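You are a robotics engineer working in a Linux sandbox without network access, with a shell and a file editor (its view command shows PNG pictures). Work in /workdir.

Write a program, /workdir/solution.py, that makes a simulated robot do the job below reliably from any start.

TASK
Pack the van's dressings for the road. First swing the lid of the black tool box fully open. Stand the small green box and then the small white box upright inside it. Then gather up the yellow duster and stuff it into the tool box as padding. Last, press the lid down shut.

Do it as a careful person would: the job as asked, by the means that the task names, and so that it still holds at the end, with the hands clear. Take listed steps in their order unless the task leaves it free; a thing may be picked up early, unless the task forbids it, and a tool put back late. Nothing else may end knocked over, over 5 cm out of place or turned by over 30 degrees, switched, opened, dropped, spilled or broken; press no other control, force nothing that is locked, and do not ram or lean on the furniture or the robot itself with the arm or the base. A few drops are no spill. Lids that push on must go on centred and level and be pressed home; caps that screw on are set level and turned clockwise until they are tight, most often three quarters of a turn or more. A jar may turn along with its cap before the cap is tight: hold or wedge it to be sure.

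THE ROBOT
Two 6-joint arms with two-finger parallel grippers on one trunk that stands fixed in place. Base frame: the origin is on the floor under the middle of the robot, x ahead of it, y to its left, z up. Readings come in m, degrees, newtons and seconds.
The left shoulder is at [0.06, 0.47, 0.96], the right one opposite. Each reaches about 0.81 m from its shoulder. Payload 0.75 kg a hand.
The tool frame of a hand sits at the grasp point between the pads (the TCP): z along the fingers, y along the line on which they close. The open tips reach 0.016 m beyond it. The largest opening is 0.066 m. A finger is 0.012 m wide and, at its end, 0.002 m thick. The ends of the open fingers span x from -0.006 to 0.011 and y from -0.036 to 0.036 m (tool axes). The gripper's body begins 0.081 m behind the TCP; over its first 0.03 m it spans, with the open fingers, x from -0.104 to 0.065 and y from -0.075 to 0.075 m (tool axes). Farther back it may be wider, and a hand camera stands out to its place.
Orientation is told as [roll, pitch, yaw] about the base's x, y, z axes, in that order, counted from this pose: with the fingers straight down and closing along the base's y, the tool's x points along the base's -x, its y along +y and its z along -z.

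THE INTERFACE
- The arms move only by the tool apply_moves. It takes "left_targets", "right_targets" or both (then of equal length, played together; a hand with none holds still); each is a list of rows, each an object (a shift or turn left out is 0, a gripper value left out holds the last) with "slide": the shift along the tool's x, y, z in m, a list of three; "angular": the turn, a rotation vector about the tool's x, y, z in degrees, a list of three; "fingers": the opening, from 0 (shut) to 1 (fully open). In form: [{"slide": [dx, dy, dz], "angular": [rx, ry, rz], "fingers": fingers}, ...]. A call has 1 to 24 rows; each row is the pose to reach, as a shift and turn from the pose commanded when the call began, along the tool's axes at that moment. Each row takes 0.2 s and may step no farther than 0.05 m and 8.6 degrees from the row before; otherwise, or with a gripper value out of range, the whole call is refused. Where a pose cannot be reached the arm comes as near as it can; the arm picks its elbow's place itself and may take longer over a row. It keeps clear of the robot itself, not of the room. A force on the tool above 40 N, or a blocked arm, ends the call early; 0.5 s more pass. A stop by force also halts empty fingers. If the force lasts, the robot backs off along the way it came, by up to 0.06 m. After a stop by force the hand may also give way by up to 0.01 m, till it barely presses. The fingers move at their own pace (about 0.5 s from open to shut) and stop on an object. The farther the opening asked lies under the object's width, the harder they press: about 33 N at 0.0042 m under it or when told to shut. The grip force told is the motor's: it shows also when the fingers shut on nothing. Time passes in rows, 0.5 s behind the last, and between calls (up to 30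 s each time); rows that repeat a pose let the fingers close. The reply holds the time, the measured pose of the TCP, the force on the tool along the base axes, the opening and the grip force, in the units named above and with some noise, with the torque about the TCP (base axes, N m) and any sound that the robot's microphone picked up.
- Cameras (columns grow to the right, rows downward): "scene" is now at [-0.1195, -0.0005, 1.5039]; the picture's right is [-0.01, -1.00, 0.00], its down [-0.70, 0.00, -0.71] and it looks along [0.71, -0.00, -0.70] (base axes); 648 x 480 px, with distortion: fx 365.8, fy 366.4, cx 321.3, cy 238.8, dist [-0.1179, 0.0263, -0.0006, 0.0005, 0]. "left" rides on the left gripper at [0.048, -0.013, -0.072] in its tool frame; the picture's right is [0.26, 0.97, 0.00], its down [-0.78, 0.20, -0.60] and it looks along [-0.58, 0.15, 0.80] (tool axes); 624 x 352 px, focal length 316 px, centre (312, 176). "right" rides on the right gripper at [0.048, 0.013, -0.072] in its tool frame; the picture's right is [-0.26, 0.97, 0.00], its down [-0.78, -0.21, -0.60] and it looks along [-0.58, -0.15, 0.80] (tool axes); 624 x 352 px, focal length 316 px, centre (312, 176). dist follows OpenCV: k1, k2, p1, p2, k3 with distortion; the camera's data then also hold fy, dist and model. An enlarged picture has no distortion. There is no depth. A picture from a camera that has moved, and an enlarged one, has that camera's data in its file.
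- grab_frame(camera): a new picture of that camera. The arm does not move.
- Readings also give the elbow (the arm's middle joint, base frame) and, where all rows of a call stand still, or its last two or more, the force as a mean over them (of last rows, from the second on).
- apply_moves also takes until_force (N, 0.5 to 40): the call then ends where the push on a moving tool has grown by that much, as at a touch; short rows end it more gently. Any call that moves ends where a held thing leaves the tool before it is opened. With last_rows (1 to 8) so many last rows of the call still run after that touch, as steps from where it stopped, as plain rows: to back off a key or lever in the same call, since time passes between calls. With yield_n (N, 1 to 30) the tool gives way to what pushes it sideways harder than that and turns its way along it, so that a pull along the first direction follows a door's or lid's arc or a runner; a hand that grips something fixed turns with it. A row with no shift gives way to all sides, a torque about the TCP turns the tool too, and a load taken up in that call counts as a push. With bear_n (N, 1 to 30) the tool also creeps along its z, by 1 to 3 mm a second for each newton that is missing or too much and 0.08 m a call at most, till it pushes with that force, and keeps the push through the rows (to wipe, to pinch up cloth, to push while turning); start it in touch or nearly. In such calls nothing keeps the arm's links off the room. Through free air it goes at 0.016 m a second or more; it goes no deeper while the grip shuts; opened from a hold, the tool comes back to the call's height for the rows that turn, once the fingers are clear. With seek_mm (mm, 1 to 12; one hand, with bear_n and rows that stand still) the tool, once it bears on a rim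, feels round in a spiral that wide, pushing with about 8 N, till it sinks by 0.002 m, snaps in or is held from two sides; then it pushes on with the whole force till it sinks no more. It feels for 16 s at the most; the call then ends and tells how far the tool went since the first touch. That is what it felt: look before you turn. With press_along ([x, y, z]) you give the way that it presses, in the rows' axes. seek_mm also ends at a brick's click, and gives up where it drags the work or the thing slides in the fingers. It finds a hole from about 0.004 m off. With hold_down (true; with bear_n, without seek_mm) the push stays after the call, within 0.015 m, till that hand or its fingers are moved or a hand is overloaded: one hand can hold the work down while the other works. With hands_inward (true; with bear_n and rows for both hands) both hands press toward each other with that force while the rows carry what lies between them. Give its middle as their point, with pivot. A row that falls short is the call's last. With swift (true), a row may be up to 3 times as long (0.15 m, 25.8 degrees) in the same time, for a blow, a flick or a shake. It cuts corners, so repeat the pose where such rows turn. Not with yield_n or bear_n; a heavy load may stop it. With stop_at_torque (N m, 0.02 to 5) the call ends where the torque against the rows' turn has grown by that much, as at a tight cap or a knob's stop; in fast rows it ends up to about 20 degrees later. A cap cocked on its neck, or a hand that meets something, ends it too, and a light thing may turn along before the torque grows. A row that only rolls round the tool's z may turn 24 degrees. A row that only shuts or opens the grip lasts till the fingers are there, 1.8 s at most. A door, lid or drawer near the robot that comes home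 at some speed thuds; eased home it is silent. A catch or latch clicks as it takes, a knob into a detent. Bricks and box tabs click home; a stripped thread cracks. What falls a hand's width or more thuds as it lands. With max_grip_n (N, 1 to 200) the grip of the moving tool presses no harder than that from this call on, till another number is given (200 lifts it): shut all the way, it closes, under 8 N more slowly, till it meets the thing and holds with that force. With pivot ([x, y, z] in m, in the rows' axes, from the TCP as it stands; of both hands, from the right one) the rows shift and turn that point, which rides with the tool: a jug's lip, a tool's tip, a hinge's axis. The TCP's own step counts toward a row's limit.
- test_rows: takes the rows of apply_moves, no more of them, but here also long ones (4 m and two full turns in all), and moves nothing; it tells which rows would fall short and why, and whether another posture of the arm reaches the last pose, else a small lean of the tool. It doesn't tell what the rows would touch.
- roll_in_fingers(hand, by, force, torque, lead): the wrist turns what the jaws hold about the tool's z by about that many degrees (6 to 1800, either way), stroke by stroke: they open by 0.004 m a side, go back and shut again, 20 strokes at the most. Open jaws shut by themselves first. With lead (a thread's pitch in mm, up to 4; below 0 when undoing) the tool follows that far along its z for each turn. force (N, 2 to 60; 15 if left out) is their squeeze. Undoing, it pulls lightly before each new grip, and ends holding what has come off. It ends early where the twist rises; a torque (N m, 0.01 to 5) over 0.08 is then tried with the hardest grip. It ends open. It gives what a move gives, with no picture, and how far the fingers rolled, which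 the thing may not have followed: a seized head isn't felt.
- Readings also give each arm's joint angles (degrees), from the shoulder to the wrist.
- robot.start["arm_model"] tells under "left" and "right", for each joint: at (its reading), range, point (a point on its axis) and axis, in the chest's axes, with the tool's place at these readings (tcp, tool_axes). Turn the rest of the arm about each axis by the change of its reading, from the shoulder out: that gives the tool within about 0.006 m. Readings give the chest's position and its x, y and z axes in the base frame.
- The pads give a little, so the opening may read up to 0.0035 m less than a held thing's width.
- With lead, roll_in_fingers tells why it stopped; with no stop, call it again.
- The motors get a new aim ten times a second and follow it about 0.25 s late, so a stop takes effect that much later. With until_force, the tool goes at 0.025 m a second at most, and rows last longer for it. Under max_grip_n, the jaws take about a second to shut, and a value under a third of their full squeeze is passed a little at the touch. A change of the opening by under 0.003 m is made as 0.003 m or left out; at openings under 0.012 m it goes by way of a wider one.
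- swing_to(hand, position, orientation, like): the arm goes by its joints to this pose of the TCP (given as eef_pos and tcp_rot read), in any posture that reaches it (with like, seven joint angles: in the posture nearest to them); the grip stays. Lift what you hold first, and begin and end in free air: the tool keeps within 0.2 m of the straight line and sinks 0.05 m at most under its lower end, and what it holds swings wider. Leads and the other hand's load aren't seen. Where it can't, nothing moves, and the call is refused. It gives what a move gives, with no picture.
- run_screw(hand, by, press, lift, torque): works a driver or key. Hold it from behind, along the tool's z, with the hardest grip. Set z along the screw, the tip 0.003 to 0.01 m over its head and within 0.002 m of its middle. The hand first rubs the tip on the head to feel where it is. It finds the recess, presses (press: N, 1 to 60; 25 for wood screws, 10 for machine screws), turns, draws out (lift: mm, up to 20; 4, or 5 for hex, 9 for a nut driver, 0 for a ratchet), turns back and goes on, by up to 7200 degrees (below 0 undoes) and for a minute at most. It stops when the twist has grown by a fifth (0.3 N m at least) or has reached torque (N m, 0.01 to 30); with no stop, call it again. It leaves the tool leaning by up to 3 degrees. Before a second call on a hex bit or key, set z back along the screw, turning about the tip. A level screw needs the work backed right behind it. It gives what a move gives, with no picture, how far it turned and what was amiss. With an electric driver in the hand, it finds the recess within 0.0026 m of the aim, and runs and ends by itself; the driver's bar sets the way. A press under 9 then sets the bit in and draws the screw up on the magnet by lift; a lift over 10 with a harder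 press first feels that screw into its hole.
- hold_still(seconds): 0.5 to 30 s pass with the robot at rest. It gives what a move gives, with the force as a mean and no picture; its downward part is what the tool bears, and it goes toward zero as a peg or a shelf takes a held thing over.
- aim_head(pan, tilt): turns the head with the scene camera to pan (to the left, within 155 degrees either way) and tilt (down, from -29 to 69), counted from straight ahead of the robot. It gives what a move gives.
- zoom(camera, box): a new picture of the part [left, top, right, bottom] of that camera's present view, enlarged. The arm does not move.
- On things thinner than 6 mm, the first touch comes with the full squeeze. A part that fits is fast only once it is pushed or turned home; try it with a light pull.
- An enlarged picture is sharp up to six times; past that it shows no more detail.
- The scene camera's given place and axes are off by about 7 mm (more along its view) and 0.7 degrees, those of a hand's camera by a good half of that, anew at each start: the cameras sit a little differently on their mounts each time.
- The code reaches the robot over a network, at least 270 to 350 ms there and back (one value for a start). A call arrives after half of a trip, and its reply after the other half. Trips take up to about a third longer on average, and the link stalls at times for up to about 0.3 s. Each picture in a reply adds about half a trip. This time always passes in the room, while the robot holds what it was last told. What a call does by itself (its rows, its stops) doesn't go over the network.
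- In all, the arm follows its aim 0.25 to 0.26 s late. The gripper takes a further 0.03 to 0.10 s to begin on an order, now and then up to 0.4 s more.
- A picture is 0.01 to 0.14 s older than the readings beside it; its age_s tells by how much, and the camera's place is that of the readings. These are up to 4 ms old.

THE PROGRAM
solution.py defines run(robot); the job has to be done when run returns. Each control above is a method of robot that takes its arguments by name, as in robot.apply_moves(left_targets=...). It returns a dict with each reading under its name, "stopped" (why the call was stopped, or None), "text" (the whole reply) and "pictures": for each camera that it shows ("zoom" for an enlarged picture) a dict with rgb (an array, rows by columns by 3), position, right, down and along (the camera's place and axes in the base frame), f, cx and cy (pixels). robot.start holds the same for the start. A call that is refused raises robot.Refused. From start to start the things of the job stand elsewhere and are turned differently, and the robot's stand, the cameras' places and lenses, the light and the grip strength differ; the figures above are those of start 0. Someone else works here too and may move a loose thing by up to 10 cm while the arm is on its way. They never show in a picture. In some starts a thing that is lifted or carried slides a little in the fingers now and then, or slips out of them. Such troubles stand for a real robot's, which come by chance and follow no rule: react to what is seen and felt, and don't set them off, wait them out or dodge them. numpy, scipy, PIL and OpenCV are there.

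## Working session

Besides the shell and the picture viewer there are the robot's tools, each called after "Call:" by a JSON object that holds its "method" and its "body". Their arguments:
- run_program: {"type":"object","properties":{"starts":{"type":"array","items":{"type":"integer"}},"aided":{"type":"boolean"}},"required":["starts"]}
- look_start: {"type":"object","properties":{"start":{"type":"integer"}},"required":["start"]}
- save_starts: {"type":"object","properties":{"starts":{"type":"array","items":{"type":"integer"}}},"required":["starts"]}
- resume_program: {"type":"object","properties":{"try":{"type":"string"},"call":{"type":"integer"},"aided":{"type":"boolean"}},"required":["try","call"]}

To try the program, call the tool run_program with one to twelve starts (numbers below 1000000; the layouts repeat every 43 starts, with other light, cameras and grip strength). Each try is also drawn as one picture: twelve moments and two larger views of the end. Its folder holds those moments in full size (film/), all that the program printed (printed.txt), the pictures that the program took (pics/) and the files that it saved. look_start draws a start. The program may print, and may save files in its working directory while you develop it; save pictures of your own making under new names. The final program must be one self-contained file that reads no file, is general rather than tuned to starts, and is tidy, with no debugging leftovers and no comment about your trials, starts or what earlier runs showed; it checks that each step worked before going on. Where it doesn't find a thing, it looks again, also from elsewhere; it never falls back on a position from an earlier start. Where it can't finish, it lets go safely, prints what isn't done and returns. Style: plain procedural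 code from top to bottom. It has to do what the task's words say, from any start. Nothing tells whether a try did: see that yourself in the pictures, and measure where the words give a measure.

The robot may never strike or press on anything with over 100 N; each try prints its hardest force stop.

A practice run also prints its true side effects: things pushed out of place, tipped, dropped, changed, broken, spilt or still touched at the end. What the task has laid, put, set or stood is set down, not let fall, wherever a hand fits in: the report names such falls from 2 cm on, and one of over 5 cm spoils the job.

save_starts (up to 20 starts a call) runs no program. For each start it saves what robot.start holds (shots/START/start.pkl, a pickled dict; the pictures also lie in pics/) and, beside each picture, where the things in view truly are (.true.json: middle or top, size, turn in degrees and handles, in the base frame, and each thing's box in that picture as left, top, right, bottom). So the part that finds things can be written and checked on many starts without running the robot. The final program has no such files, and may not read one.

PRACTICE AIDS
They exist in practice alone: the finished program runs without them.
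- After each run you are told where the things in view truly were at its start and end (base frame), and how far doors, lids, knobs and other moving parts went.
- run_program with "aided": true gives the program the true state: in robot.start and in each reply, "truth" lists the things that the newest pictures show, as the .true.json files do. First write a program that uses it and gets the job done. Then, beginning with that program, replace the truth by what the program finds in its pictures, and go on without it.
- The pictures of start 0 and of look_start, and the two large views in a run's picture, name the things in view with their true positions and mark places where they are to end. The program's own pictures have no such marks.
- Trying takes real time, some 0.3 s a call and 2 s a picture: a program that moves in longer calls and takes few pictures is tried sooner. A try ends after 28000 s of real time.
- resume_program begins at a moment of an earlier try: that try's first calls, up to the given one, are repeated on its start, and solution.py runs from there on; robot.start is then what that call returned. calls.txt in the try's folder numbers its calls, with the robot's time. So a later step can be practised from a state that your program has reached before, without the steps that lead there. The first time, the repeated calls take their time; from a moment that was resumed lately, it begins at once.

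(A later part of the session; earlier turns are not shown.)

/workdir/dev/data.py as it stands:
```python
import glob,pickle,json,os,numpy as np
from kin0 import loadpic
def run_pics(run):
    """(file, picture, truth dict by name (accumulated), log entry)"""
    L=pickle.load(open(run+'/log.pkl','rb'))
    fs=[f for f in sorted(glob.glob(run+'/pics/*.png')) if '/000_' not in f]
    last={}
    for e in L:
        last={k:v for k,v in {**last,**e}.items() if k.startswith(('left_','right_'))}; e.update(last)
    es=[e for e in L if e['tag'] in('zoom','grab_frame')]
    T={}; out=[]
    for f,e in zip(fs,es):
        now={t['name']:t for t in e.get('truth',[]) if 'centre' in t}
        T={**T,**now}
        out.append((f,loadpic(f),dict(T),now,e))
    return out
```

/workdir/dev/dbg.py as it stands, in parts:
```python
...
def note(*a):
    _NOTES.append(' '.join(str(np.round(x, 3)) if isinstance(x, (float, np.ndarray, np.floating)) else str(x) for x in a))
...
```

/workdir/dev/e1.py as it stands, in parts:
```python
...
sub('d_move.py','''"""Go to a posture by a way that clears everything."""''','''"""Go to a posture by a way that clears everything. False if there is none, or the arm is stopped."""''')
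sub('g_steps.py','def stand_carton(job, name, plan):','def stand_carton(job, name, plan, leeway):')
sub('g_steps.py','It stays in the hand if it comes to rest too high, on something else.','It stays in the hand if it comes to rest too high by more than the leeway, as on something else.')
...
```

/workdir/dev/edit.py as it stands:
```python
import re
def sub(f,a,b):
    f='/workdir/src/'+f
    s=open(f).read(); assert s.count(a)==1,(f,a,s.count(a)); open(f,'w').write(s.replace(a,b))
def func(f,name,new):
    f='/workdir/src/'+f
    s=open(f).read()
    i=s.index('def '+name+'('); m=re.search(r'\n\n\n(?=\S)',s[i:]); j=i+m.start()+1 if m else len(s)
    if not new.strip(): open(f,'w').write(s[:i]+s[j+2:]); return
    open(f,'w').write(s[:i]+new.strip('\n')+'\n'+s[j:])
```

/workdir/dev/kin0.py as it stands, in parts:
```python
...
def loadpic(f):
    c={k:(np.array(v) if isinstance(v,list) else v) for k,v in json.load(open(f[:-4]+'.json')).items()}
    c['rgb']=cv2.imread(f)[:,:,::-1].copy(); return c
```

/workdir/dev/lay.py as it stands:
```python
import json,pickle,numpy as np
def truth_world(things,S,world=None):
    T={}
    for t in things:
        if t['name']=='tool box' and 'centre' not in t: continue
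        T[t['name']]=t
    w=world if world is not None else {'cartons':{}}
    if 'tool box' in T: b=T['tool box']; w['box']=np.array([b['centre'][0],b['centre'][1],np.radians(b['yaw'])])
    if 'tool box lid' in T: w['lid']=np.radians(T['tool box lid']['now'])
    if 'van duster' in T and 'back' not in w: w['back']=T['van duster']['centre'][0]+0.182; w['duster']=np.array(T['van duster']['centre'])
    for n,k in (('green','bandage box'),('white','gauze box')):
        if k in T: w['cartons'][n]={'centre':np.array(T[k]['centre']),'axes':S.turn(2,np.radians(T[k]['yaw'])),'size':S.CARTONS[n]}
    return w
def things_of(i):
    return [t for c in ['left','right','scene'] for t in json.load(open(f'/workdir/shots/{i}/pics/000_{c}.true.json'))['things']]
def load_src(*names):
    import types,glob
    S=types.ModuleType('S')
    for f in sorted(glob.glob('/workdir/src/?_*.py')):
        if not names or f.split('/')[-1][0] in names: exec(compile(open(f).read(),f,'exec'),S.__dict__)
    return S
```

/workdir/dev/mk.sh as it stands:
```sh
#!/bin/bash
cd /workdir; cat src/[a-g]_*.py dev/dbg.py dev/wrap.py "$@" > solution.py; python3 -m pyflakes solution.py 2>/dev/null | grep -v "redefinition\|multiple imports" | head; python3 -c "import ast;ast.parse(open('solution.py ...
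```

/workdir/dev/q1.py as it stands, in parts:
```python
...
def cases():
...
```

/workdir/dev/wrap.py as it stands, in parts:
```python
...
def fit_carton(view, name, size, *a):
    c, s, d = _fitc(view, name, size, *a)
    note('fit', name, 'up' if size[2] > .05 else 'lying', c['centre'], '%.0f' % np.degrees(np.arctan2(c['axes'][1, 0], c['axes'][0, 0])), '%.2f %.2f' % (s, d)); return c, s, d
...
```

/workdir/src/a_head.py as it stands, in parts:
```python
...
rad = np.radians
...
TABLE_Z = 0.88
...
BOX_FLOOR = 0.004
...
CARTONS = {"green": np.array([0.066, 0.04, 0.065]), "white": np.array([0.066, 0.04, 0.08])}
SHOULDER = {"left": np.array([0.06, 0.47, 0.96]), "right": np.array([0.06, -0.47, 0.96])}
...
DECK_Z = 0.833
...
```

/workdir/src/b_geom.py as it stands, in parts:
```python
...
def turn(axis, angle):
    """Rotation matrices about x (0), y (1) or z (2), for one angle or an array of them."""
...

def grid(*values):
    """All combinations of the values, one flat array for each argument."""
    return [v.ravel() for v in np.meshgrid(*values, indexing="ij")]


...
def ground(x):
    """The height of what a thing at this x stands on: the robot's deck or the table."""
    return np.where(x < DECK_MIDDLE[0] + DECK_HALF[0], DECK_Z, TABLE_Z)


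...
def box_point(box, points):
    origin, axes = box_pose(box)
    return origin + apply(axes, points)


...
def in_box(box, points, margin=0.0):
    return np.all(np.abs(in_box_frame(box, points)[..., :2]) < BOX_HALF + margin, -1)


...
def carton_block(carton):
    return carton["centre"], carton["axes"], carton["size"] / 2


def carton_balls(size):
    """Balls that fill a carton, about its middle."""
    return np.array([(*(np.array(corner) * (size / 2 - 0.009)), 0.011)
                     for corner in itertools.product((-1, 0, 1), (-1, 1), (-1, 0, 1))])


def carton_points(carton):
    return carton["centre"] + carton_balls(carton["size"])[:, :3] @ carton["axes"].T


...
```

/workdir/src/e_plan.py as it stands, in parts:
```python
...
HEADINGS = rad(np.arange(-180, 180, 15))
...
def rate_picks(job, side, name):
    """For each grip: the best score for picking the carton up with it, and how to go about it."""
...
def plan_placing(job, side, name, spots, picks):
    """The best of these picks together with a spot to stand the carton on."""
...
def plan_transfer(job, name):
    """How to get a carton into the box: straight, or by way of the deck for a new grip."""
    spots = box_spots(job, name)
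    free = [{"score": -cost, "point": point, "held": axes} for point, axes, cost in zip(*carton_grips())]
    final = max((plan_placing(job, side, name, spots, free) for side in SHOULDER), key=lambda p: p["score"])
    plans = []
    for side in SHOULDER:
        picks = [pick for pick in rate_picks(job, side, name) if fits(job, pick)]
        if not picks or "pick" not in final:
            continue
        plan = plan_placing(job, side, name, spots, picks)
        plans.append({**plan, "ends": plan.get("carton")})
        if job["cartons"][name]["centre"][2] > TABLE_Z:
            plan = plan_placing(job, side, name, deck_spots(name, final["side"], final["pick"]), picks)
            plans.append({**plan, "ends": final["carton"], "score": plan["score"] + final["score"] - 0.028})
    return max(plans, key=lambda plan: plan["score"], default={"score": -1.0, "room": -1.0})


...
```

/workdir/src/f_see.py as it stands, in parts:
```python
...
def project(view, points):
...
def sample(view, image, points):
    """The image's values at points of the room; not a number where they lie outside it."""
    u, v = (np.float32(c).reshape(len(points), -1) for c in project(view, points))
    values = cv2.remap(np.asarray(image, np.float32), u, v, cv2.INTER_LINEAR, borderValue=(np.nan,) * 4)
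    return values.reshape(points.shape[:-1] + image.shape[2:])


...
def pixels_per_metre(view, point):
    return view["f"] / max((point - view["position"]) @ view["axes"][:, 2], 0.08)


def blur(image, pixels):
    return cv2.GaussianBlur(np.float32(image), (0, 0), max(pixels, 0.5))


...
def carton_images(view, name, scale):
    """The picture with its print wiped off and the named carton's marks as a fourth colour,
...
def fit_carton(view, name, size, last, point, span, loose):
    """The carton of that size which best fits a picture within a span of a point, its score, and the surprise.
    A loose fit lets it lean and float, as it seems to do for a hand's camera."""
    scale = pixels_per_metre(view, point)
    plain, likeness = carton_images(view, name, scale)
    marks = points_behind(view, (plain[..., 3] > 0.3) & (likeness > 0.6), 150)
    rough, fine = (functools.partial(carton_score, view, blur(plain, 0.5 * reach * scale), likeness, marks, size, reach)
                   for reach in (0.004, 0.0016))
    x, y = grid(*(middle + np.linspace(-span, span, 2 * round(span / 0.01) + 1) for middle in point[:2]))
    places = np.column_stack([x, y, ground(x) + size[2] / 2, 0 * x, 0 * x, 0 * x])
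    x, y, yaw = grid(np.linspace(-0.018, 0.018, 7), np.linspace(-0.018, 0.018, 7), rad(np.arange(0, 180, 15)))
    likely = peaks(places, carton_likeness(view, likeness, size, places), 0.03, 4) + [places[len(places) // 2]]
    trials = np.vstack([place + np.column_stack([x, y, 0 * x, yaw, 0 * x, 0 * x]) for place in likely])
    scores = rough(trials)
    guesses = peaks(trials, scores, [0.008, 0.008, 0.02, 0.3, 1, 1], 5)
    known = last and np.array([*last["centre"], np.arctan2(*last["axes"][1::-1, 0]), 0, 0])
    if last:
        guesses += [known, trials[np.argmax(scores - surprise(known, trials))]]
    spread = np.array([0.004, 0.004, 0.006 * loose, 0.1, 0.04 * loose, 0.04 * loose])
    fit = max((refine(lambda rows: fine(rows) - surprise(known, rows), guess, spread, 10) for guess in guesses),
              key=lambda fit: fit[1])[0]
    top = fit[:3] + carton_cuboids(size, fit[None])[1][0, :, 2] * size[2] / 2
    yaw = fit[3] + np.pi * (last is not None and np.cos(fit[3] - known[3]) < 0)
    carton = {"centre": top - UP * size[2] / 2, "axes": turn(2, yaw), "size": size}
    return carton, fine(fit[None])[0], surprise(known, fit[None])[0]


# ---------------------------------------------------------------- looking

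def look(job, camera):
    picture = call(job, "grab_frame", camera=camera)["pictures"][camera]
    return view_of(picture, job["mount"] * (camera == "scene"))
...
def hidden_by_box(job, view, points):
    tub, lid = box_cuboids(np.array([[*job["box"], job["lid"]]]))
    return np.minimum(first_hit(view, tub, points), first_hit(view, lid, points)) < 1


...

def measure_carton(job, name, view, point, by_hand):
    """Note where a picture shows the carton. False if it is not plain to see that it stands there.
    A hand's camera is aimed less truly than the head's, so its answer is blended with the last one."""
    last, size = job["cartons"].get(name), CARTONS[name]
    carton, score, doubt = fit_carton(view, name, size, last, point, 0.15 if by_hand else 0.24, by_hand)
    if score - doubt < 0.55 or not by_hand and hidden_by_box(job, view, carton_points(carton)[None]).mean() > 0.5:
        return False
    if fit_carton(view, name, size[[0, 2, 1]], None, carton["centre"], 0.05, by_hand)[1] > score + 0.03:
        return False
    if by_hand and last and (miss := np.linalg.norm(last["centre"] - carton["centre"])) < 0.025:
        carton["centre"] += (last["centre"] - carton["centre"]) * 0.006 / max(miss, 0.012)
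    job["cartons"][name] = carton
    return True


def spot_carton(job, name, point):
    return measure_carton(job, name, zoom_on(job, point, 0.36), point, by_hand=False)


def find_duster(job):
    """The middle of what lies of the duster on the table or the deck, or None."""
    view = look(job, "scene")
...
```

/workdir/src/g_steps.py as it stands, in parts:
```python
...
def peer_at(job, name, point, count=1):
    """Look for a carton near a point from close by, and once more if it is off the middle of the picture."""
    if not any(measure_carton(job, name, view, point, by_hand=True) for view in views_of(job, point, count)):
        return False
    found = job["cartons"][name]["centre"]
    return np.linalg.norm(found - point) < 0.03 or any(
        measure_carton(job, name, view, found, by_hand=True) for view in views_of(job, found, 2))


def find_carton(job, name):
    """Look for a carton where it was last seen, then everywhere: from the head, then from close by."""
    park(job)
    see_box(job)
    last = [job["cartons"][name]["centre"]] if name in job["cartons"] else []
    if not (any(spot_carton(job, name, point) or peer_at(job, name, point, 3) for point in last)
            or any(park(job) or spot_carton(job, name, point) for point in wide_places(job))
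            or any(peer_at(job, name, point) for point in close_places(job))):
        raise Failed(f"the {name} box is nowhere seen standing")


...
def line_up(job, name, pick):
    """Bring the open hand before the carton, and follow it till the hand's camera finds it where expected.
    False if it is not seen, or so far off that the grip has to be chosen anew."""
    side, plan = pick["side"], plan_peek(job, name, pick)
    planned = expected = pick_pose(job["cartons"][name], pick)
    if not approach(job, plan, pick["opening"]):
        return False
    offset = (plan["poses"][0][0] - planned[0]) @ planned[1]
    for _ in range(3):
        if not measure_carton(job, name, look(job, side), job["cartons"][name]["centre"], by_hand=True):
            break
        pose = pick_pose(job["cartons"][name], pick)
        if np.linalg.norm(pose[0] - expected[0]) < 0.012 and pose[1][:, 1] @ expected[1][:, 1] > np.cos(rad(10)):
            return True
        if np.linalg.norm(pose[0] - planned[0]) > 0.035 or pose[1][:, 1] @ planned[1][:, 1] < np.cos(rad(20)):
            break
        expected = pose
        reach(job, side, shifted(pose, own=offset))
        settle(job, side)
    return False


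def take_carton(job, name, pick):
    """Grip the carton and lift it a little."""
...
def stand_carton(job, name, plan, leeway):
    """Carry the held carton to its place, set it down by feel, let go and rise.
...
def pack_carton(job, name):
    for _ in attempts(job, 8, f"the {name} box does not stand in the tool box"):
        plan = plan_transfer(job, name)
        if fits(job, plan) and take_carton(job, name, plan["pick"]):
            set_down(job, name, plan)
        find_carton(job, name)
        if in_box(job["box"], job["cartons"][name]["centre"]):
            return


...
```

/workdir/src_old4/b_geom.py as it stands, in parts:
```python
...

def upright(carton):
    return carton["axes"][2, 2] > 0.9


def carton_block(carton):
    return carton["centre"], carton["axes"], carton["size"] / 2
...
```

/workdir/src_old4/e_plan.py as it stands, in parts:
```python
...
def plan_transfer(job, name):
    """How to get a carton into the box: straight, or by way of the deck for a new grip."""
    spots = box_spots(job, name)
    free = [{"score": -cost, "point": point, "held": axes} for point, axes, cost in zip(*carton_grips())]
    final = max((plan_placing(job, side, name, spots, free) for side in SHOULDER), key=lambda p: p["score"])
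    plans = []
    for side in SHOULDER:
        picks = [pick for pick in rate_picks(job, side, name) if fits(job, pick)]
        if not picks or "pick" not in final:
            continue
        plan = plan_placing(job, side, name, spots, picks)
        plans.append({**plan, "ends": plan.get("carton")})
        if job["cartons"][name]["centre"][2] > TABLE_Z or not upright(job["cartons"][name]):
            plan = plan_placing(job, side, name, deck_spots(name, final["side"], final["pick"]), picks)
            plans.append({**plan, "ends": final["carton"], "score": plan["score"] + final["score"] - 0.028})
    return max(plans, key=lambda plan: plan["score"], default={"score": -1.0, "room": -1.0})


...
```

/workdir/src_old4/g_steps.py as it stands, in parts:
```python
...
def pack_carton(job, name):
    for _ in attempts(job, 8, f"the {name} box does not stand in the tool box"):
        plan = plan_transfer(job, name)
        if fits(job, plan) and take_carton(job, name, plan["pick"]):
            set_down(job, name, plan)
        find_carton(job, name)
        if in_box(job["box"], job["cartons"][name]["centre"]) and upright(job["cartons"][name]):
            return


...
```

View /tmp/s.jpg

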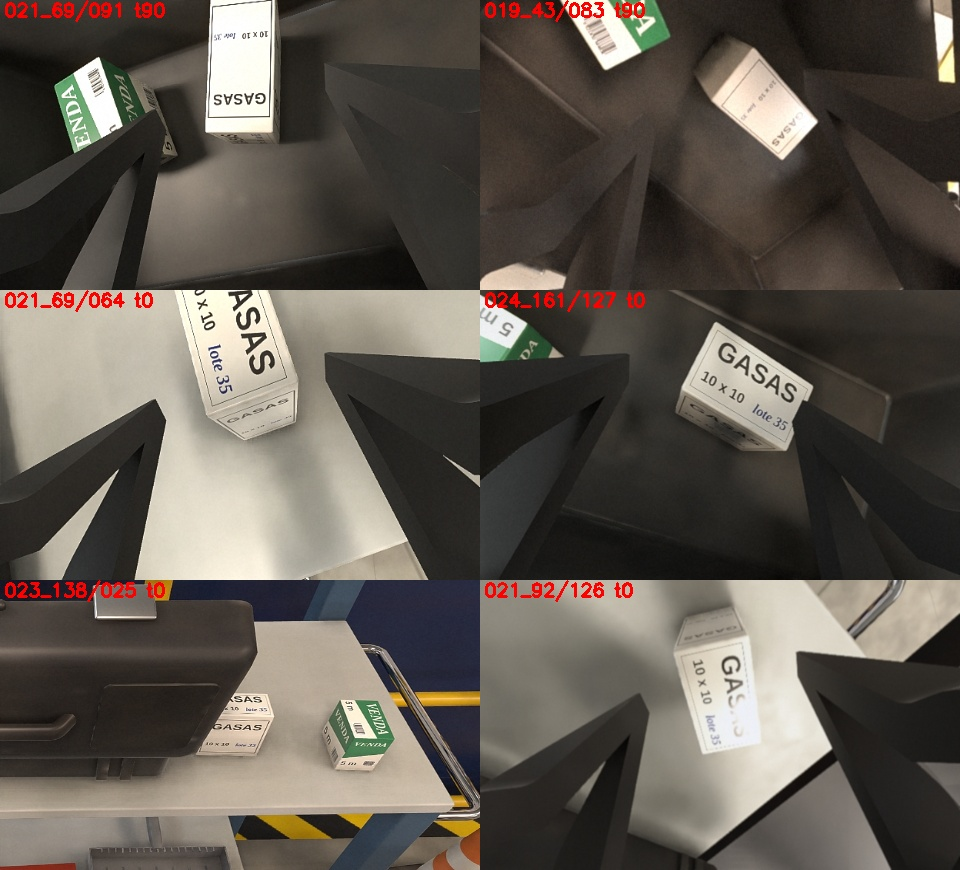

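```bash
cd /workdir/dev && cat > e2.py <<'E'
from edit import *
sub('f_see.py','''    known = last and np.array([*last["centre"], np.arctan2(*last["axes"][1::-1, 0]), 0, 0])
    if last:
        guesses +=''','''    known = None
    if last:
        (x, y, _), across = last["centre"], last["axes"][:, 1]
        known = np.array([x, y, ground(x) + size[2] / 2, np.arctan2(-across[0], across[1]), 0, 0])
        guesses +=''')
sub('f_see.py','''

# ---------------------------------------------------------------- looking
''','''

def read_print(view, name, carton):
    """Lines of print follow one another up a carton, the heaviest at the top. For a carton fitted as standing:
    what share of its print is banded along its length instead, and towards which end the print is heavier."""
    centre, axes, half = carton_block(carton)
    scale = pixels_per_metre(view, centre)
    plain = blur(carton_images(view, name, scale)[0], 0.0015 * scale)
    eye = (view["position"] - centre) @ axes
    spots = np.stack(grid(*[np.linspace(-0.8, 0.8, 16)] * 2), -1)
    bands, weight = np.full(3, 1e-6), 0.0
    for i, facing in enumerate(np.maximum(np.abs(eye) / half - 1, 0)):
        face = np.insert(spots, i, np.sign(eye[i]), axis=1)
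        _, light, _, marks = sample(view, plain, centre + (face * half) @ axes.T).T
        seen = (light > -1.7) | (marks > 0.5)
        marks = facing * np.where(seen, marks - marks[seen].sum() / max(seen.sum(), 1), 0)
        bands += np.insert([marks.reshape(16, 16).mean(axis).std() for axis in (1, 0)], i, 0)
        weight += marks @ face[:, 0]
    return bands[0] / bands.sum(), np.sign(weight)


# ---------------------------------------------------------------- looking
''')
func('f_see.py','measure_carton','''
def measure_carton(job, name, view, point, by_hand):
    """Note where a picture shows the carton, upright or on a narrow side. False if that is not plain to see.
    A hand's camera is aimed less truly than the head's, so its answer is blended with the last one."""
    last, size = job["cartons"].get(name), CARTONS[name]
    carton, score, doubt = fit_carton(view, name, size, last, point, 0.15 if by_hand else 0.24, by_hand)
    if read_print(view, name, carton)[0] > 0.45:
        tipped = fit_carton(view, name, size[::-1], last, carton["centre"], 0.05, by_hand)
        share, way = read_print(view, name, tipped[0])
        if share > 0.68:
            carton, score, doubt = tipped
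            carton.update(axes=carton["axes"] @ turn(1, way * np.pi / 2), size=size)
    if score - doubt < 0.55 or not by_hand and hidden_by_box(job, view, carton_points(carton)[None]).mean() > 0.5:
        return False
    if fit_carton(view, name, size[[0, 2, 1]], None, carton["centre"], 0.05, by_hand)[1] > score + 0.03:
        return False
    if by_hand and last and (miss := np.linalg.norm(last["centre"] - carton["centre"])) < 0.025:
        carton["centre"] += (last["centre"] - carton["centre"]) * 0.006 / max(miss, 0.012)
    job["cartons"][name] = carton
    return True
''')
sub('b_geom.py','''def carton_balls(size):''','''def upright(carton):
    return carton["axes"][2, 2] > 0.9


def carton_balls(size):''')
sub('e_plan.py','''if job["cartons"][name]["centre"][2] > TABLE_Z:''','''if job["cartons"][name]["centre"][2] > TABLE_Z or not upright(job["cartons"][name]):''')
sub('g_steps.py','''        if in_box(job["box"], job["cartons"][name]["centre"]):
            return''','''        if in_box(job["box"], job["cartons"][name]["centre"]) and upright(job["cartons"][name]):
            return''')
sub('g_steps.py','''is nowhere seen standing''','''is not seen, or lies too flat to be gripped''')
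E
python3 e2.py && cat >> wrap.py <<'E'
_readp = read_print
def read_print(view, name, carton):
    r = _readp(view, name, carton)
    if r[0] > .3: note('print', name, r[0], r[1])
    return r
E
cat > n4.py <<'E'
import pickle,numpy as np
from lay import *
from data import loadpic
S=load_src(); R=pickle.load(open('/tmp/post.pkl','rb'))
for r in R:
    v={**r['view'],'rgb':loadpic(r['f'])['rgb']}
    a,b=S.read_print(v,r['name'],r['k']),S.read_print(v,r['name'],r['k2'])
    if a[0]>.38 or r['tilt']>60:
        c=r['k2']['centre']; u,w=S.project(v,np.array([c,c+b[1]*.03*r['k2']['axes'][:,0]]))
        print(r['id'],r['name'],r['hand'],'t%d'%r['tilt'],'%.2f %.2f'%(a[0],b[0]),'s %.2f'%(r['s']-r['db']),'top in picture',np.diff(u).round(),np.diff(w).round())
E
python3 n4.py
```

```text
019_43/054 green True t0 0.54 0.53 s 0.65 top in picture [-50.] [-21.]
021_69/091 white True t90 0.59 0.85 s 0.73 top in picture [-2.] [55.]
021_83/086 green True t0 0.47 0.46 s 0.50 top in picture [15.] [48.]
023_130/025 green True t0 0.40 0.15 s 0.89 top in picture [-54.] [-2.]
024_152/049 green True t90 0.89 0.88 s 0.90 top in picture [-9.] [-50.]
024_152/080 green True t90 0.87 0.87 s 0.94 top in picture [15.] [-55.]
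024_152/111 green True t90 0.83 0.83 s 0.94 top in picture [-17.] [-52.]
024_157/031 green True t0 0.48 0.48 s 0.86 top in picture [-15.] [-52.]
019_43/083 white True t90 0.75 0.81 s 0.67 top in picture [28.] [25.]
019_44/094 green True t0 0.41 0.40 s 0.85 top in picture [-40.] [-39.]
020_86/062 green True t0 0.55 0.54 s 0.69 top in picture [-51.] [-21.]
021_92/008 green False t0 0.41 0.41 s 0.47 top in picture [-9.] [29.]
021_92/036 green True t0 0.58 0.57 s 0.59 top in picture [-22.] [-39.]
021_92/120 green True t0 0.40 0.38 s 0.73 top in picture [31.] [-43.]
024_152/043 green False t90 0.89 0.89 s 0.67 top in picture [-38.] [-9.]
024_152/076 green False t90 0.75 0.75 s 0.91 top in picture [19.] [33.]
```

```bash
cd /workdir/dev && cat > e3.py <<'E'
from edit import *
sub('g_steps.py','''        if np.linalg.norm(pose[0] - expected[0]) < 0.012 and pose[1][:, 1] @ expected[1][:, 1] > np.cos(rad(10)):
            return True
        if np.linalg.norm(pose[0] - planned[0]) > 0.035 or pose[1][:, 1] @ planned[1][:, 1] < np.cos(rad(20)):
            break''','''        if alike(pose, expected, 0.012, rad(10)):
            return True
        if not alike(pose, planned, 0.035, rad(20)):
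            break''')
sub('b_geom.py','''def grid(*values):''','''def alike(a, b, distance, angle):
    return np.linalg.norm(a[0] - b[0]) < distance and Rotation.from_matrix(a[1].T @ b[1]).magnitude() < angle


def grid(*values):''')
E
python3 e3.py; cat > exp5.py <<'E'


def lay_down(job, name, where):
    c = job['cartons'][name]; size = CARTONS[name]
    yaw, way = grid(HEADINGS, [-1, 1])
    if where == 'table': xy, z = c['centre'][:2], TABLE_Z
    elif where == 'deck': xy, z = np.array([0.08, -0.1]), DECK_Z
    else: xy, z = box_point(job['box'], [0.03 * job['end'] * (1 if name == 'green' else -1), 0, 0])[:2], TABLE_Z + BOX_FLOOR
    frames = turn(2, yaw) @ turn(1, way * np.pi / 2); centre = np.array([*xy, z + size[0] / 2])
    tops = centre + frames[:, :, 2] * size[2] / 2
    for _ in range(3):
        plans = []
        for side in SHOULDER:
            picks = [p for p in rate_picks(job, side, name) if p['room'] > 0.008]
            if picks: plans.append(plan_placing(job, side, name, (tops, frames, 0.01 * job['random'].random(len(tops))), picks))
        plan = max(plans, key=lambda p: p['score'], default={'room': -1})
        note('LAY', name, where, plan['room'])
        if plan['room'] < 0.005: return False
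        if take_carton(job, name, plan['pick']):
            plan['carton'] = {'centre': np.array([*xy, z + size[2] / 2]), 'axes': np.eye(3), 'size': size}
            stand_carton(job, name, plan, 0.03); find_carton(job, name); return True
        find_carton(job, name)
_pack = pack_carton
def pack_carton(job, name):
    k = int(job['box'][0] * 1e6) % 3 + (name == 'white')
    for i in range(3):
        if lay_down(job, name, ('table', 'box', 'deck')[(k + i) % 3]): break
    _pack(job, name)
def pack_duster(job): pass
def shut_lid(job): pass
E
./mk.sh dev/exp5.py
```

```text
(no output)
```

Call:
{"method": "run_program", "body": {"starts": [129,131,133,134,135,137], "aided": true}}

```text
start 129: the program ran to its end; ended at 420 s after 155 calls; force stops 0; side effects: bandage box tipped; picture: runs/025_start129/film.png
truly, at the start (base frame, m): tool box lid middle [0.363, 0.076, 1.12], turned to 68.0 degrees (shut 0.0, open 105.0); bandage box middle [0.404, -0.296, 0.912], turned -122.0 degrees; gauze box middle [0.35, -0.454, 0.92], turned 109.0 degrees; van duster middle [0.473, 0.35, 0.881], its own corners [[0.284, 0.446, 0.882], [0.296, 0.244, 0.881], [0.654, 0.26, 0.881], [0.643, 0.462, 0.881]], 100% lying open; tool box middle [0.443, 0.008, 0.941], turned 50.0 degrees; torch middle [0.42, 0.55, 0.902], turned -70.0 degrees; gate key middle [0.641, -0.405, 1.25], turned -90.0 degrees; loading list board middle [0.641, 0.4, 1.242], turned -90.0 degrees; kiosk key middle [0.641, -0.33, 1.25], turned -90.0 degrees; daily check board middle [0.641, 0.6, 1.242], turned -90.0 degrees; ramp key middle [0.641, -0.255, 1.25], turned -90.0 degrees; cleaning list board middle [0.641, 0.2, 1.242], turned -90.0 degrees
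truly, at the end (base frame, m): tool box lid middle [0.31, 0.121, 1.097], turned to 105.0 degrees (shut 0.0, open 105.0); bandage box middle [0.364, -0.087, 0.917], turned 145.0 degrees; van duster middle [0.473, 0.35, 0.881], its own corners [[0.284, 0.446, 0.882], [0.296, 0.244, 0.881], [0.654, 0.26, 0.881], [0.643, 0.462, 0.881]], 100% lying open; tool box middle [0.443, 0.008, 0.941], turned 50.0 degrees; torch middle [0.42, 0.55, 0.902], turned -70.0 degrees; gate key middle [0.641, -0.405, 1.25], turned -90.0 degrees; loading list board middle [0.641, 0.4, 1.242], turned -90.0 degrees; kiosk key middle [0.641, -0.33, 1.25], turned -90.0 degrees; daily check board middle [0.641, 0.6, 1.242], turned -90.0 degrees; ramp key middle [0.641, -0.255, 1.25], turned -90.0 degrees; cleaning list board middle [0.641, 0.2, 1.242], turned -90.0 degrees
truly, parts that move: tool box lid turns from 0 (shut) to 105 (open) degrees: 68 at the start, 68 to 105 on the way, 105 at the end

start 131: the program ran to its end; ended at 497 s after 178 calls; force stops 0; side effects: none; picture: runs/025_start131/film.png
truly, at the start (base frame, m): tool box lid middle [0.36, 0.029, 1.12], turned to 68.0 degrees (shut 0.0, open 105.0); bandage box middle [0.345, -0.209, 0.912], turned -14.0 degrees; gauze box middle [0.435, -0.362, 0.92], turned -110.0 degrees; van duster middle [0.473, 0.4, 0.881], its own corners [[0.284, 0.496, 0.882], [0.296, 0.294, 0.881], [0.654, 0.31, 0.881], [0.643, 0.512, 0.881]], 100% lying open; tool box middle [0.465, 0.041, 0.941], turned 96.0 degrees; torch middle [0.42, 0.6, 0.902], turned -70.0 degrees; loading list board middle [0.641, 0.45, 1.242], turned -90.0 degrees; gate key middle [0.641, -0.355, 1.25], turned -90.0 degrees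; daily check board middle [0.641, 0.65, 1.242], turned -90.0 degrees; kiosk key middle [0.641, -0.28, 1.25], turned -90.0 degrees; cleaning list board middle [0.641, 0.25, 1.242], turned -90.0 degrees; ramp key middle [0.641, -0.205, 1.25], turned -90.0 degrees
truly, at the end (base frame, m): tool box lid middle [0.292, 0.022, 1.097], turned to 105.0 degrees (shut 0.0, open 105.0); bandage box middle [0.452, 0.15, 0.916], turned -115.0 degrees; gauze box middle [0.46, 0.04, 0.924], turned -83.0 degrees; van duster middle [0.473, 0.4, 0.881], its own corners [[0.284, 0.496, 0.882], [0.296, 0.294, 0.881], [0.654, 0.31, 0.881], [0.643, 0.512, 0.881]], 100% lying open; tool box middle [0.465, 0.041, 0.941], turned 96.0 degrees; torch middle [0.42, 0.6, 0.902], turned -70.0 degrees; loading list board middle [0.641, 0.45, 1.242], turned -90.0 degrees; gate key middle [0.641, -0.355, 1.25], turned -90.0 degrees; kiosk key middle [0.641, -0.28, 1.25], turned -90.0 degrees; daily check board middle [0.641, 0.65, 1.242], turned -90.0 degrees; cleaning list board middle [0.641, 0.25, 1.242], turned -90.0 degrees; ramp key middle [0.641, -0.205, 1.25], turned -90.0 degrees
truly, parts that move: tool box lid turns from 0 (shut) to 105 (open) degrees: 68 at the start, 68 to 105 on the way, 105 at the end

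start 133: the program ran to its end; ended at 344 s after 124 calls; force stops 1, the hardest at 40 N; side effects: bandage box tipped; picture: runs/025_start133/film.png
truly, at the start (base frame, m): tool box lid middle [0.352, 0.108, 1.12], turned to 68.0 degrees (shut 0.0, open 105.0); bandage box middle [0.33, -0.278, 0.912], turned -96.0 degrees; gauze box middle [0.39, -0.357, 0.92], turned -174.0 degrees; van duster middle [0.473, 0.4, 0.881], its own corners [[0.284, 0.496, 0.882], [0.296, 0.294, 0.881], [0.654, 0.31, 0.881], [0.643, 0.512, 0.881]], 100% lying open; tool box middle [0.439, 0.048, 0.941], turned 55.0 degrees; torch middle [0.42, 0.6, 0.902], turned -70.0 degrees; loading list board middle [0.641, 0.45, 1.242], turned -90.0 degrees; gate key middle [0.641, -0.355, 1.25], turned -90.0 degrees; kiosk key middle [0.641, -0.28, 1.25], turned -90.0 degrees; daily check board middle [0.641, 0.65, 1.242], turned -90.0 degrees; cleaning list board middle [0.641, 0.25, 1.242], turned -90.0 degrees; ramp key middle [0.641, -0.205, 1.25], turned -90.0 degrees
truly, at the end (base frame, m): tool box lid middle [0.296, 0.147, 1.097], turned to 105.0 degrees (shut 0.0, open 105.0); van duster middle [0.473, 0.4, 0.881], its own corners [[0.284, 0.496, 0.882], [0.296, 0.294, 0.881], [0.654, 0.31, 0.881], [0.643, 0.512, 0.881]], 100% lying open; tool box middle [0.44, 0.048, 0.941], turned 55.0 degrees; torch middle [0.42, 0.6, 0.902], turned -70.0 degrees; loading list board middle [0.641, 0.45, 1.242], turned -90.0 degrees; gate key middle [0.641, -0.355, 1.25], turned -90.0 degrees; daily check board middle [0.641, 0.65, 1.242], turned -90.0 degrees; kiosk key middle [0.641, -0.28, 1.25], turned -90.0 degrees; cleaning list board middle [0.641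, 0.25, 1.242], turned -90.0 degrees; ramp key middle [0.641, -0.205, 1.25], turned -90.0 degrees
truly, parts that move: tool box lid turns from 0 (shut) to 105 (open) degrees: 68 at the start, 68 to 105 on the way, 105 at the end

start 134: the program ran to its end; ended at 381 s after 147 calls; force stops 0; side effects: none; picture: runs/025_start134/film.png
truly, at the start (base frame, m): tool box lid middle [0.344, 0.063, 1.12], turned to 68.0 degrees (shut 0.0, open 105.0); bandage box middle [0.43, -0.209, 0.912], turned 154.0 degrees; gauze box middle [0.455, -0.408, 0.92], turned 110.0 degrees; van duster middle [0.473, 0.4, 0.881], its own corners [[0.284, 0.496, 0.882], [0.296, 0.294, 0.881], [0.654, 0.31, 0.881], [0.643, 0.512, 0.881]], 100% lying open; tool box middle [0.449, 0.059, 0.941], turned 88.0 degrees; torch middle [0.42, 0.6, 0.902], turned -70.0 degrees; loading list board middle [0.641, 0.45, 1.242], turned -90.0 degrees; gate key middle [0.641, -0.355, 1.25], turned -90.0 degrees; daily check board middle [0.641, 0.65, 1.242], turned -90.0 degrees; kiosk key middle [0.641, -0.28, 1.25], turned -90.0 degrees; cleaning list board middle [0.641, 0.25, 1.242], turned -90.0 degrees; ramp key middle [0.641, -0.205, 1.25], turned -90.0 degrees
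truly, at the end (base frame, m): tool box lid middle [0.275, 0.066, 1.097], turned to 105.0 degrees (shut 0.0, open 105.0); bandage box middle [0.443, 0.034, 0.916], turned -91.0 degrees; gauze box middle [0.45, 0.193, 0.924], turned 83.0 degrees; van duster middle [0.473, 0.4, 0.881], its own corners [[0.284, 0.496, 0.882], [0.296, 0.294, 0.881], [0.654, 0.31, 0.881], [0.643, 0.512, 0.881]], 100% lying open; tool box middle [0.449, 0.059, 0.941], turned 88.0 degrees; torch middle [0.42, 0.6, 0.902], turned -70.0 degrees; loading list board middle [0.641, 0.45, 1.242], turned -90.0 degrees; gate key middle [0.641, -0.355, 1.25], turned -90.0 degrees; kiosk key middle [0.641, -0.28, 1.25], turned -90.0 degrees; daily check board middle [0.641, 0.65, 1.242], turned -90.0 degrees; cleaning list board middle [0.641, 0.25, 1.242], turned -90.0 degrees; ramp key middle [0.641, -0.205, 1.25], turned -90.0 degrees
truly, parts that move: tool box lid turns from 0 (shut) to 105 (open) degrees: 68 at the start, 68 to 105 on the way, 105 at the end

start 135: the program ran to its end; ended at 468 s after 180 calls; force stops 0; side effects: none; picture: runs/025_start135/film.png
truly, at the start (base frame, m): tool box lid middle [0.397, -0.065, 1.12], turned to 68.0 degrees (shut 0.0, open 105.0); bandage box middle [0.348, -0.142, 0.912], turned 53.0 degrees; tool box top [0.391, 0.04, 0.884], turned -177.0 degrees; gauze box middle [0.405, -0.308, 0.92], turned 141.0 degrees; van duster middle [0.423, 0.45, 0.881], its own corners [[0.234, 0.546, 0.882], [0.246, 0.344, 0.881], [0.604, 0.36, 0.881], [0.593, 0.562, 0.881]], 100% lying open; tool box middle [0.391, 0.04, 0.941], turned -177.0 degrees; loading list board middle [0.591, 0.5, 1.242], turned -90.0 degrees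; torch middle [0.37, 0.65, 0.902], turned -70.0 degrees; gate key middle [0.591, -0.305, 1.25], turned -90.0 degrees; cleaning list board middle [0.591, 0.3, 1.242], turned -90.0 degrees; daily check board middle [0.591, 0.7, 1.242], turned -90.0 degrees; kiosk key middle [0.591, -0.23, 1.25], turned -90.0 degrees; ramp key middle [0.591, -0.155, 1.25], turned -90.0 degrees
truly, at the end (base frame, m): tool box lid middle [0.4, -0.134, 1.097], turned to 105.0 degrees (shut 0.0, open 105.0); bandage box middle [0.257, -0.002, 0.916], turned -139.0 degrees; tool box top [0.391, 0.04, 0.884], turned -177.0 degrees; gauze box middle [0.343, 0.073, 0.924], turned -102.0 degrees; van duster middle [0.423, 0.45, 0.881], its own corners [[0.234, 0.546, 0.882], [0.246, 0.344, 0.881], [0.604, 0.36, 0.881], [0.593, 0.562, 0.881]], 100% lying open; tool box middle [0.391, 0.04, 0.941], turned -177.0 degrees; loading list board middle [0.591, 0.5, 1.242], turned -90.0 degrees; torch middle [0.37, 0.65, 0.902], turned -70.0 degrees; gate key middle [0.591, -0.305, 1.25], turned -90.0 degrees; cleaning list board middle [0.591, 0.3, 1.242], turned -90.0 degrees; daily check board middle [0.591, 0.7, 1.242], turned -90.0 degrees; kiosk key middle [0.591, -0.23, 1.25], turned -90.0 degrees; ramp key middle [0.591, -0.155, 1.25], turned -91.0 degrees
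truly, parts that move: tool box lid turns from 0 (shut) to 105 (open) degrees: 68 at the start, 68 to 105 on the way, 105 at the end

start 137: the program ran to its end; ended at 531 s after 201 calls; force stops 0; side effects: none; picture: runs/025_start137/film.png
truly, at the start (base frame, m): tool box lid middle [0.418, 0.092, 1.12], turned to 68.0 degrees (shut 0.0, open 105.0); bandage box middle [0.494, -0.302, 0.912], turned 175.0 degrees; gauze box middle [0.402, -0.267, 0.92], turned -50.0 degrees; van duster middle [0.523, 0.4, 0.881], its own corners [[0.334, 0.496, 0.882], [0.346, 0.294, 0.881], [0.704, 0.31, 0.881], [0.693, 0.512, 0.881]], 100% lying open; tool box middle [0.521, 0.071, 0.941], turned 78.0 degrees; torch middle [0.47, 0.6, 0.902], turned -70.0 degrees; loading list board middle [0.691, 0.45, 1.242], turned -90.0 degrees; gate key middle [0.691, -0.355, 1.25], turned -90.0 degrees; kiosk key middle [0.691, -0.28, 1.25], turned -90.0 degrees; daily check board middle [0.691, 0.65, 1.242], turned -90.0 degrees
truly, at the end (base frame, m): tool box lid middle [0.35, 0.106, 1.097], turned to 105.0 degrees (shut 0.0, open 105.0); bandage box middle [0.53, 0.003, 0.916], turned -132.0 degrees; tool box top [0.521, 0.071, 0.884], turned 78.0 degrees; gauze box middle [0.519, 0.175, 0.924], turned 83.0 degrees; van duster middle [0.523, 0.4, 0.881], its own corners [[0.334, 0.496, 0.882], [0.346, 0.294, 0.881], [0.704, 0.31, 0.881], [0.693, 0.512, 0.881]], 100% lying open; tool box middle [0.521, 0.071, 0.941], turned 78.0 degrees; torch middle [0.47, 0.6, 0.902], turned -70.0 degrees; loading list board middle [0.691, 0.45, 1.242], turned -90.0 degrees; gate key middle [0.691, -0.355, 1.25], turned -90.0 degrees; kiosk key middle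 [0.691, -0.28, 1.25], turned -90.0 degrees; daily check board middle [0.691, 0.65, 1.242], turned -90.0 degrees
truly, parts that move: tool box lid turns from 0 (shut) to 105 (open) degrees: 68 at the start, 68 to 105 on the way, 105 at the end
```

```bash
cd /workdir/dev && cat > rep2.py <<'E'
import pickle,sys,numpy as np
for r in sys.argv[1:]:
    L=pickle.load(open(r+'/log.pkl','rb')); out=[]; T={}
    for i,d in enumerate(L):
        for n in d['note']:
            w=n.split()
            if w[0]=='LAY': out.append('\n   LAY %s %s %s:'%tuple(w[1:4]))
            elif w[0] in('TAKE','STAND'): out.append('%d:%s%s%d'%(i+1,w[0][0],w[1][0],float(w[w.index('room')+1])*1e3))
            elif w[0]=='print': out.append('p%.2f'%float(w[2]))
            elif w[-1]=='False': out.append('!'+w[0][:7])
            elif w[0]=='measure_carton': out.append('m%s(t%d)'%('U' if d['world']['cartons'][w[1]]['axes'][2,2]>.9 else 'L',T.get({'green':'bandage box','white':'gauze box'}[w[1]],{}).get('tilt',-1)))
        for t in d.get('truth',[]):
            if 'centre' in t: T[t['name']]=t
        if d.get('stopped'): out.append('STOP%d'%(i+1))
    print(r[-8:],*out,[T[k]['tilt'] for k in('bandage box','gauze box')],[l for l in open(r+'/printed.txt') if 'Not done' in l])
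E
python3 rep2.py ../runs/025_*
```

```text
start129 mU(t0) mU(t0) mU(t0) mU(t0) 
   LAY green table 0.022: 20:Tg29 mU(t0) 30:Sg22 p0.55 p0.54 mU(t90) 43:Tg27 p0.65 p0.65 mU(t90) 53:Sg22 p0.49 p0.49 !measure p0.86 p0.86 mL(t90) p0.49 p0.49 !measure p0.85 p0.84 mL(t90) p0.49 p0.49 !measure p0.67 p0.67 mU(t90) 
   LAY white box 0.01: 80:Tw15 mU(t0) 87:Sw10 !measure p0.87 p0.87 mL(t90) 102:Tw19 p0.68 p0.76 mL(t90) 114:Sw36 mU(t0) 128:Tw40 mU(t0) 140:Sw20 !measure mU(t0) [90, 0] []
start131 mU(t0) mU(t0) mU(t0) mU(t0) 
   LAY green table 0.019: 20:Tg14 mU(t0) STOP25 !reach !take_ca mU(t0) 
   LAY green table 0.019: 32:Tg32 mU(t0) 41:Sg19 p0.80 p0.80 mL(t90) 52:Tg17 mU(t90) !line_up !take_ca p0.80 p0.81 mL(t90) 59:Tg17 mU(t90) !line_up !take_ca p0.81 p0.82 mL(t90) 65:Tg17 mU(t90) !line_up !take_ca p0.80 p0.79 mL(t90) 71:Tg12 mU(t90) !line_up !take_ca p0.81 p0.80 mL(t90) 77:Tg12 p0.86 p0.87 mL(t90) 86:Sg23 mU(t0) 99:Tg25 mU(t0) 110:Sg19 p0.33 !measure mU(t0) 
   LAY white box 0.005: 
   LAY white deck 0.018: 127:Tw51 mU(t0) 139:Sw18 p0.60 p0.77 mL(t90) 152:Tw18 p0.74 p0.80 mL(t90) 164:Sw15 !measure mU(t0) [0, 0] []
start133 mU(t0) mU(t0) mU(t0) mU(t0) 
   LAY green box 0.008: 20:Tg13 mU(t0) 28:Sg8 p0.33 !measure p0.87 p0.87 mL(t90) 42:Tg5 p0.37 mU(t90) !line_up !take_ca p0.33 !measure p0.71 p0.70 mL(t90) 50:Tg3 p0.35 mU(t90) !line_up !take_ca p0.33 !measure p0.69 p0.68 mL(t90) 60:Tg4 p0.33 mU(t90) !line_up !take_ca p0.33 !measure p0.71 p0.71 mL(t90) 68:Tg4 p0.36 mU(t90) !line_up !take_ca p0.33 !measure p0.65 p0.65 mU(t90) 
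   LAY white box -0.001: 
   LAY white deck 0.035: 77:Tw41 mU(t0) 84:Sw35 p0.62 p0.75 mL(t90) 96:Tw26 p0.74 p0.92 mL(t90) 105:Sw18 STOP108 !measure mU(t0) [90, 0] []
start134 mU(t0) mU(t0) mU(t0) mU(t0) 
   LAY green deck 0.029: 20:Tg25 mU(t0) !line_up !take_ca mU(t0) 
   LAY green deck 0.029: 26:Tg19 mU(t0) 36:Sg29 p0.85 p0.84 mL(t90) 49:Tg20 p0.90 p0.90 mL(t90) 58:Sg15 p0.33 !measure mU(t0) 
   LAY white deck 0.018: 72:Tw51 mU(t0) 84:Sw18 p0.59 p0.77 mL(t90) 95:Tw20 p0.75 p0.91 mL(t90) 105:Sw23 mU(t0) 117:Tw48 mU(t0) 129:Sw21 !measure mU(t0) [0, 0] []
start135 p0.46 p0.41 !measure mU(t0) p0.33 !measure p0.33 !measure p0.33 !measure p0.33 !measure p0.33 !measure p0.49 !measure mU(t0) mU(t0) mU(t0) 
   LAY green table -0.013: 
   LAY green box -0.023: 
   LAY green deck 0.017: 33:Tg14 mU(t0) mU(t0) !reach !take_ca p0.33 !measure mU(t0) 
   LAY green deck 0.024: 51:Tg12 mU(t0) 60:Sg24 p0.88 p0.87 mL(t90) 75:Tg17 p0.87 p0.87 mL(t90) 85:Sg13 p0.30 !measure mU(t0) 
   LAY white box -0.004: 
   LAY white deck 0.018: 106:Tw23 mU(t0) 117:Sw18 p0.62 p0.78 mL(t90) 131:Tw20 p0.84 p0.74 mL(t90) 141:Sw21 mU(t0) 154:Tw30 mU(t0) 165:Sw20 !measure mU(t0) [0, 0] []
start137 mU(t0) mU(t0) mU(t0) mU(t0) 
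   LAY green box -0.002: 
   LAY green deck 0.029: 21:Tg16 mU(t0) 31:Sg29 p0.86 p0.85 mL(t90) 43:Tg20 p0.89 p0.88 mL(t90) 52:Sg17 p0.33 !measure mU(t0) 
   LAY white table 0.022: 70:Tw48 mU(t0) 82:Sw22 p0.31 mU(t90) 94:Tw48 p0.42 mU(t90) p0.40 !measure !line_up !take_ca p0.32 mU(t90) 104:Tw48 p0.42 mU(t90) p0.40 !measure !line_up !take_ca p0.31 mU(t90) 113:Tw48 p0.41 mU(t90) p0.36 !measure !line_up !take_ca p0.31 mU(t90) 123:Tw48 p0.39 mU(t90) p0.49 p0.57 !measure !line_up !take_ca p0.32 mU(t90) 130:Tw46 mU(t90) 138:Sw29 p0.69 p0.81 mL(t90) 150:Tw20 p0.77 p0.75 mL(t90) 162:Sw49 mU(t0) 175:Tw49 p0.36 mU(t0) 187:Sw10 !measure mU(t0) [0, 0] []
```

```bash
cd /workdir/dev && cat > n5.py <<'E'
from q1 import *
import cv2
sel=[]
for c in cases():
    if '/025_' not in c['run']: continue
    tt=c['T']['bandage box' if c['name']=='green' else 'gauze box']
    if tt['tilt']>60: sel.append(c)
print(len(sel))
def pick(run,name,hand,k=0): return [c for c in sel if c['run'].endswith(run) and c['name']==name and c['hand']==hand][k]
show=[pick('129','green',False),pick('129','green',True),pick('129','green',True,3),pick('131','green',False),pick('131','green',True),pick('133','green',True,1),pick('137','white',False),pick('137','white',True),pick('137','white',True,1)]
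ims=[]
for c in show:
    im=cv2.imread(c['f']); ims.append(cv2.putText(cv2.resize(im,(450,290)),c['run'][-3:]+'/'+c['f'].split('/')[-1],(4,16),0,.6,(0,0,255),2)); print(c['note'],np.round(c['T']['bandage box' if c['name']=='green' else 'gauze box']['centre'],3))
cv2.imwrite('/tmp/s.jpg',np.vstack([np.hstack(ims[i:i+3]) for i in range(0,9,3)]))
E
python3 n5.py
```

```text
65
fit green up [ 0.404 -0.306  0.912] -0 0.92 0.01 [ 0.404 -0.306  0.913]
fit green up [ 0.409 -0.308  0.913] -1 0.92 0.00 [ 0.404 -0.306  0.913]
fit green up [ 0.366 -0.082  0.915] -144 0.89 0.00 [ 0.364 -0.087  0.917]
fit green up [ 0.339 -0.209  0.912] -58 0.93 0.12 [ 0.339 -0.21   0.913]
fit green up [ 0.336 -0.203  0.922] -60 0.91 0.00 [ 0.339 -0.21   0.913]
fit green up [0.417 0.016 0.909] 54 0.92 0.00 [0.412 0.024 0.917]
fit white up [ 0.38  -0.248  0.92 ] -30 0.90 0.12 [ 0.393 -0.255  0.913]
fit white up [ 0.4   -0.262  0.916] -27 0.63 0.04 [ 0.393 -0.255  0.913]
fit white up [ 0.401 -0.263  0.918] -27 0.61 0.00 [ 0.393 -0.255  0.913]
```

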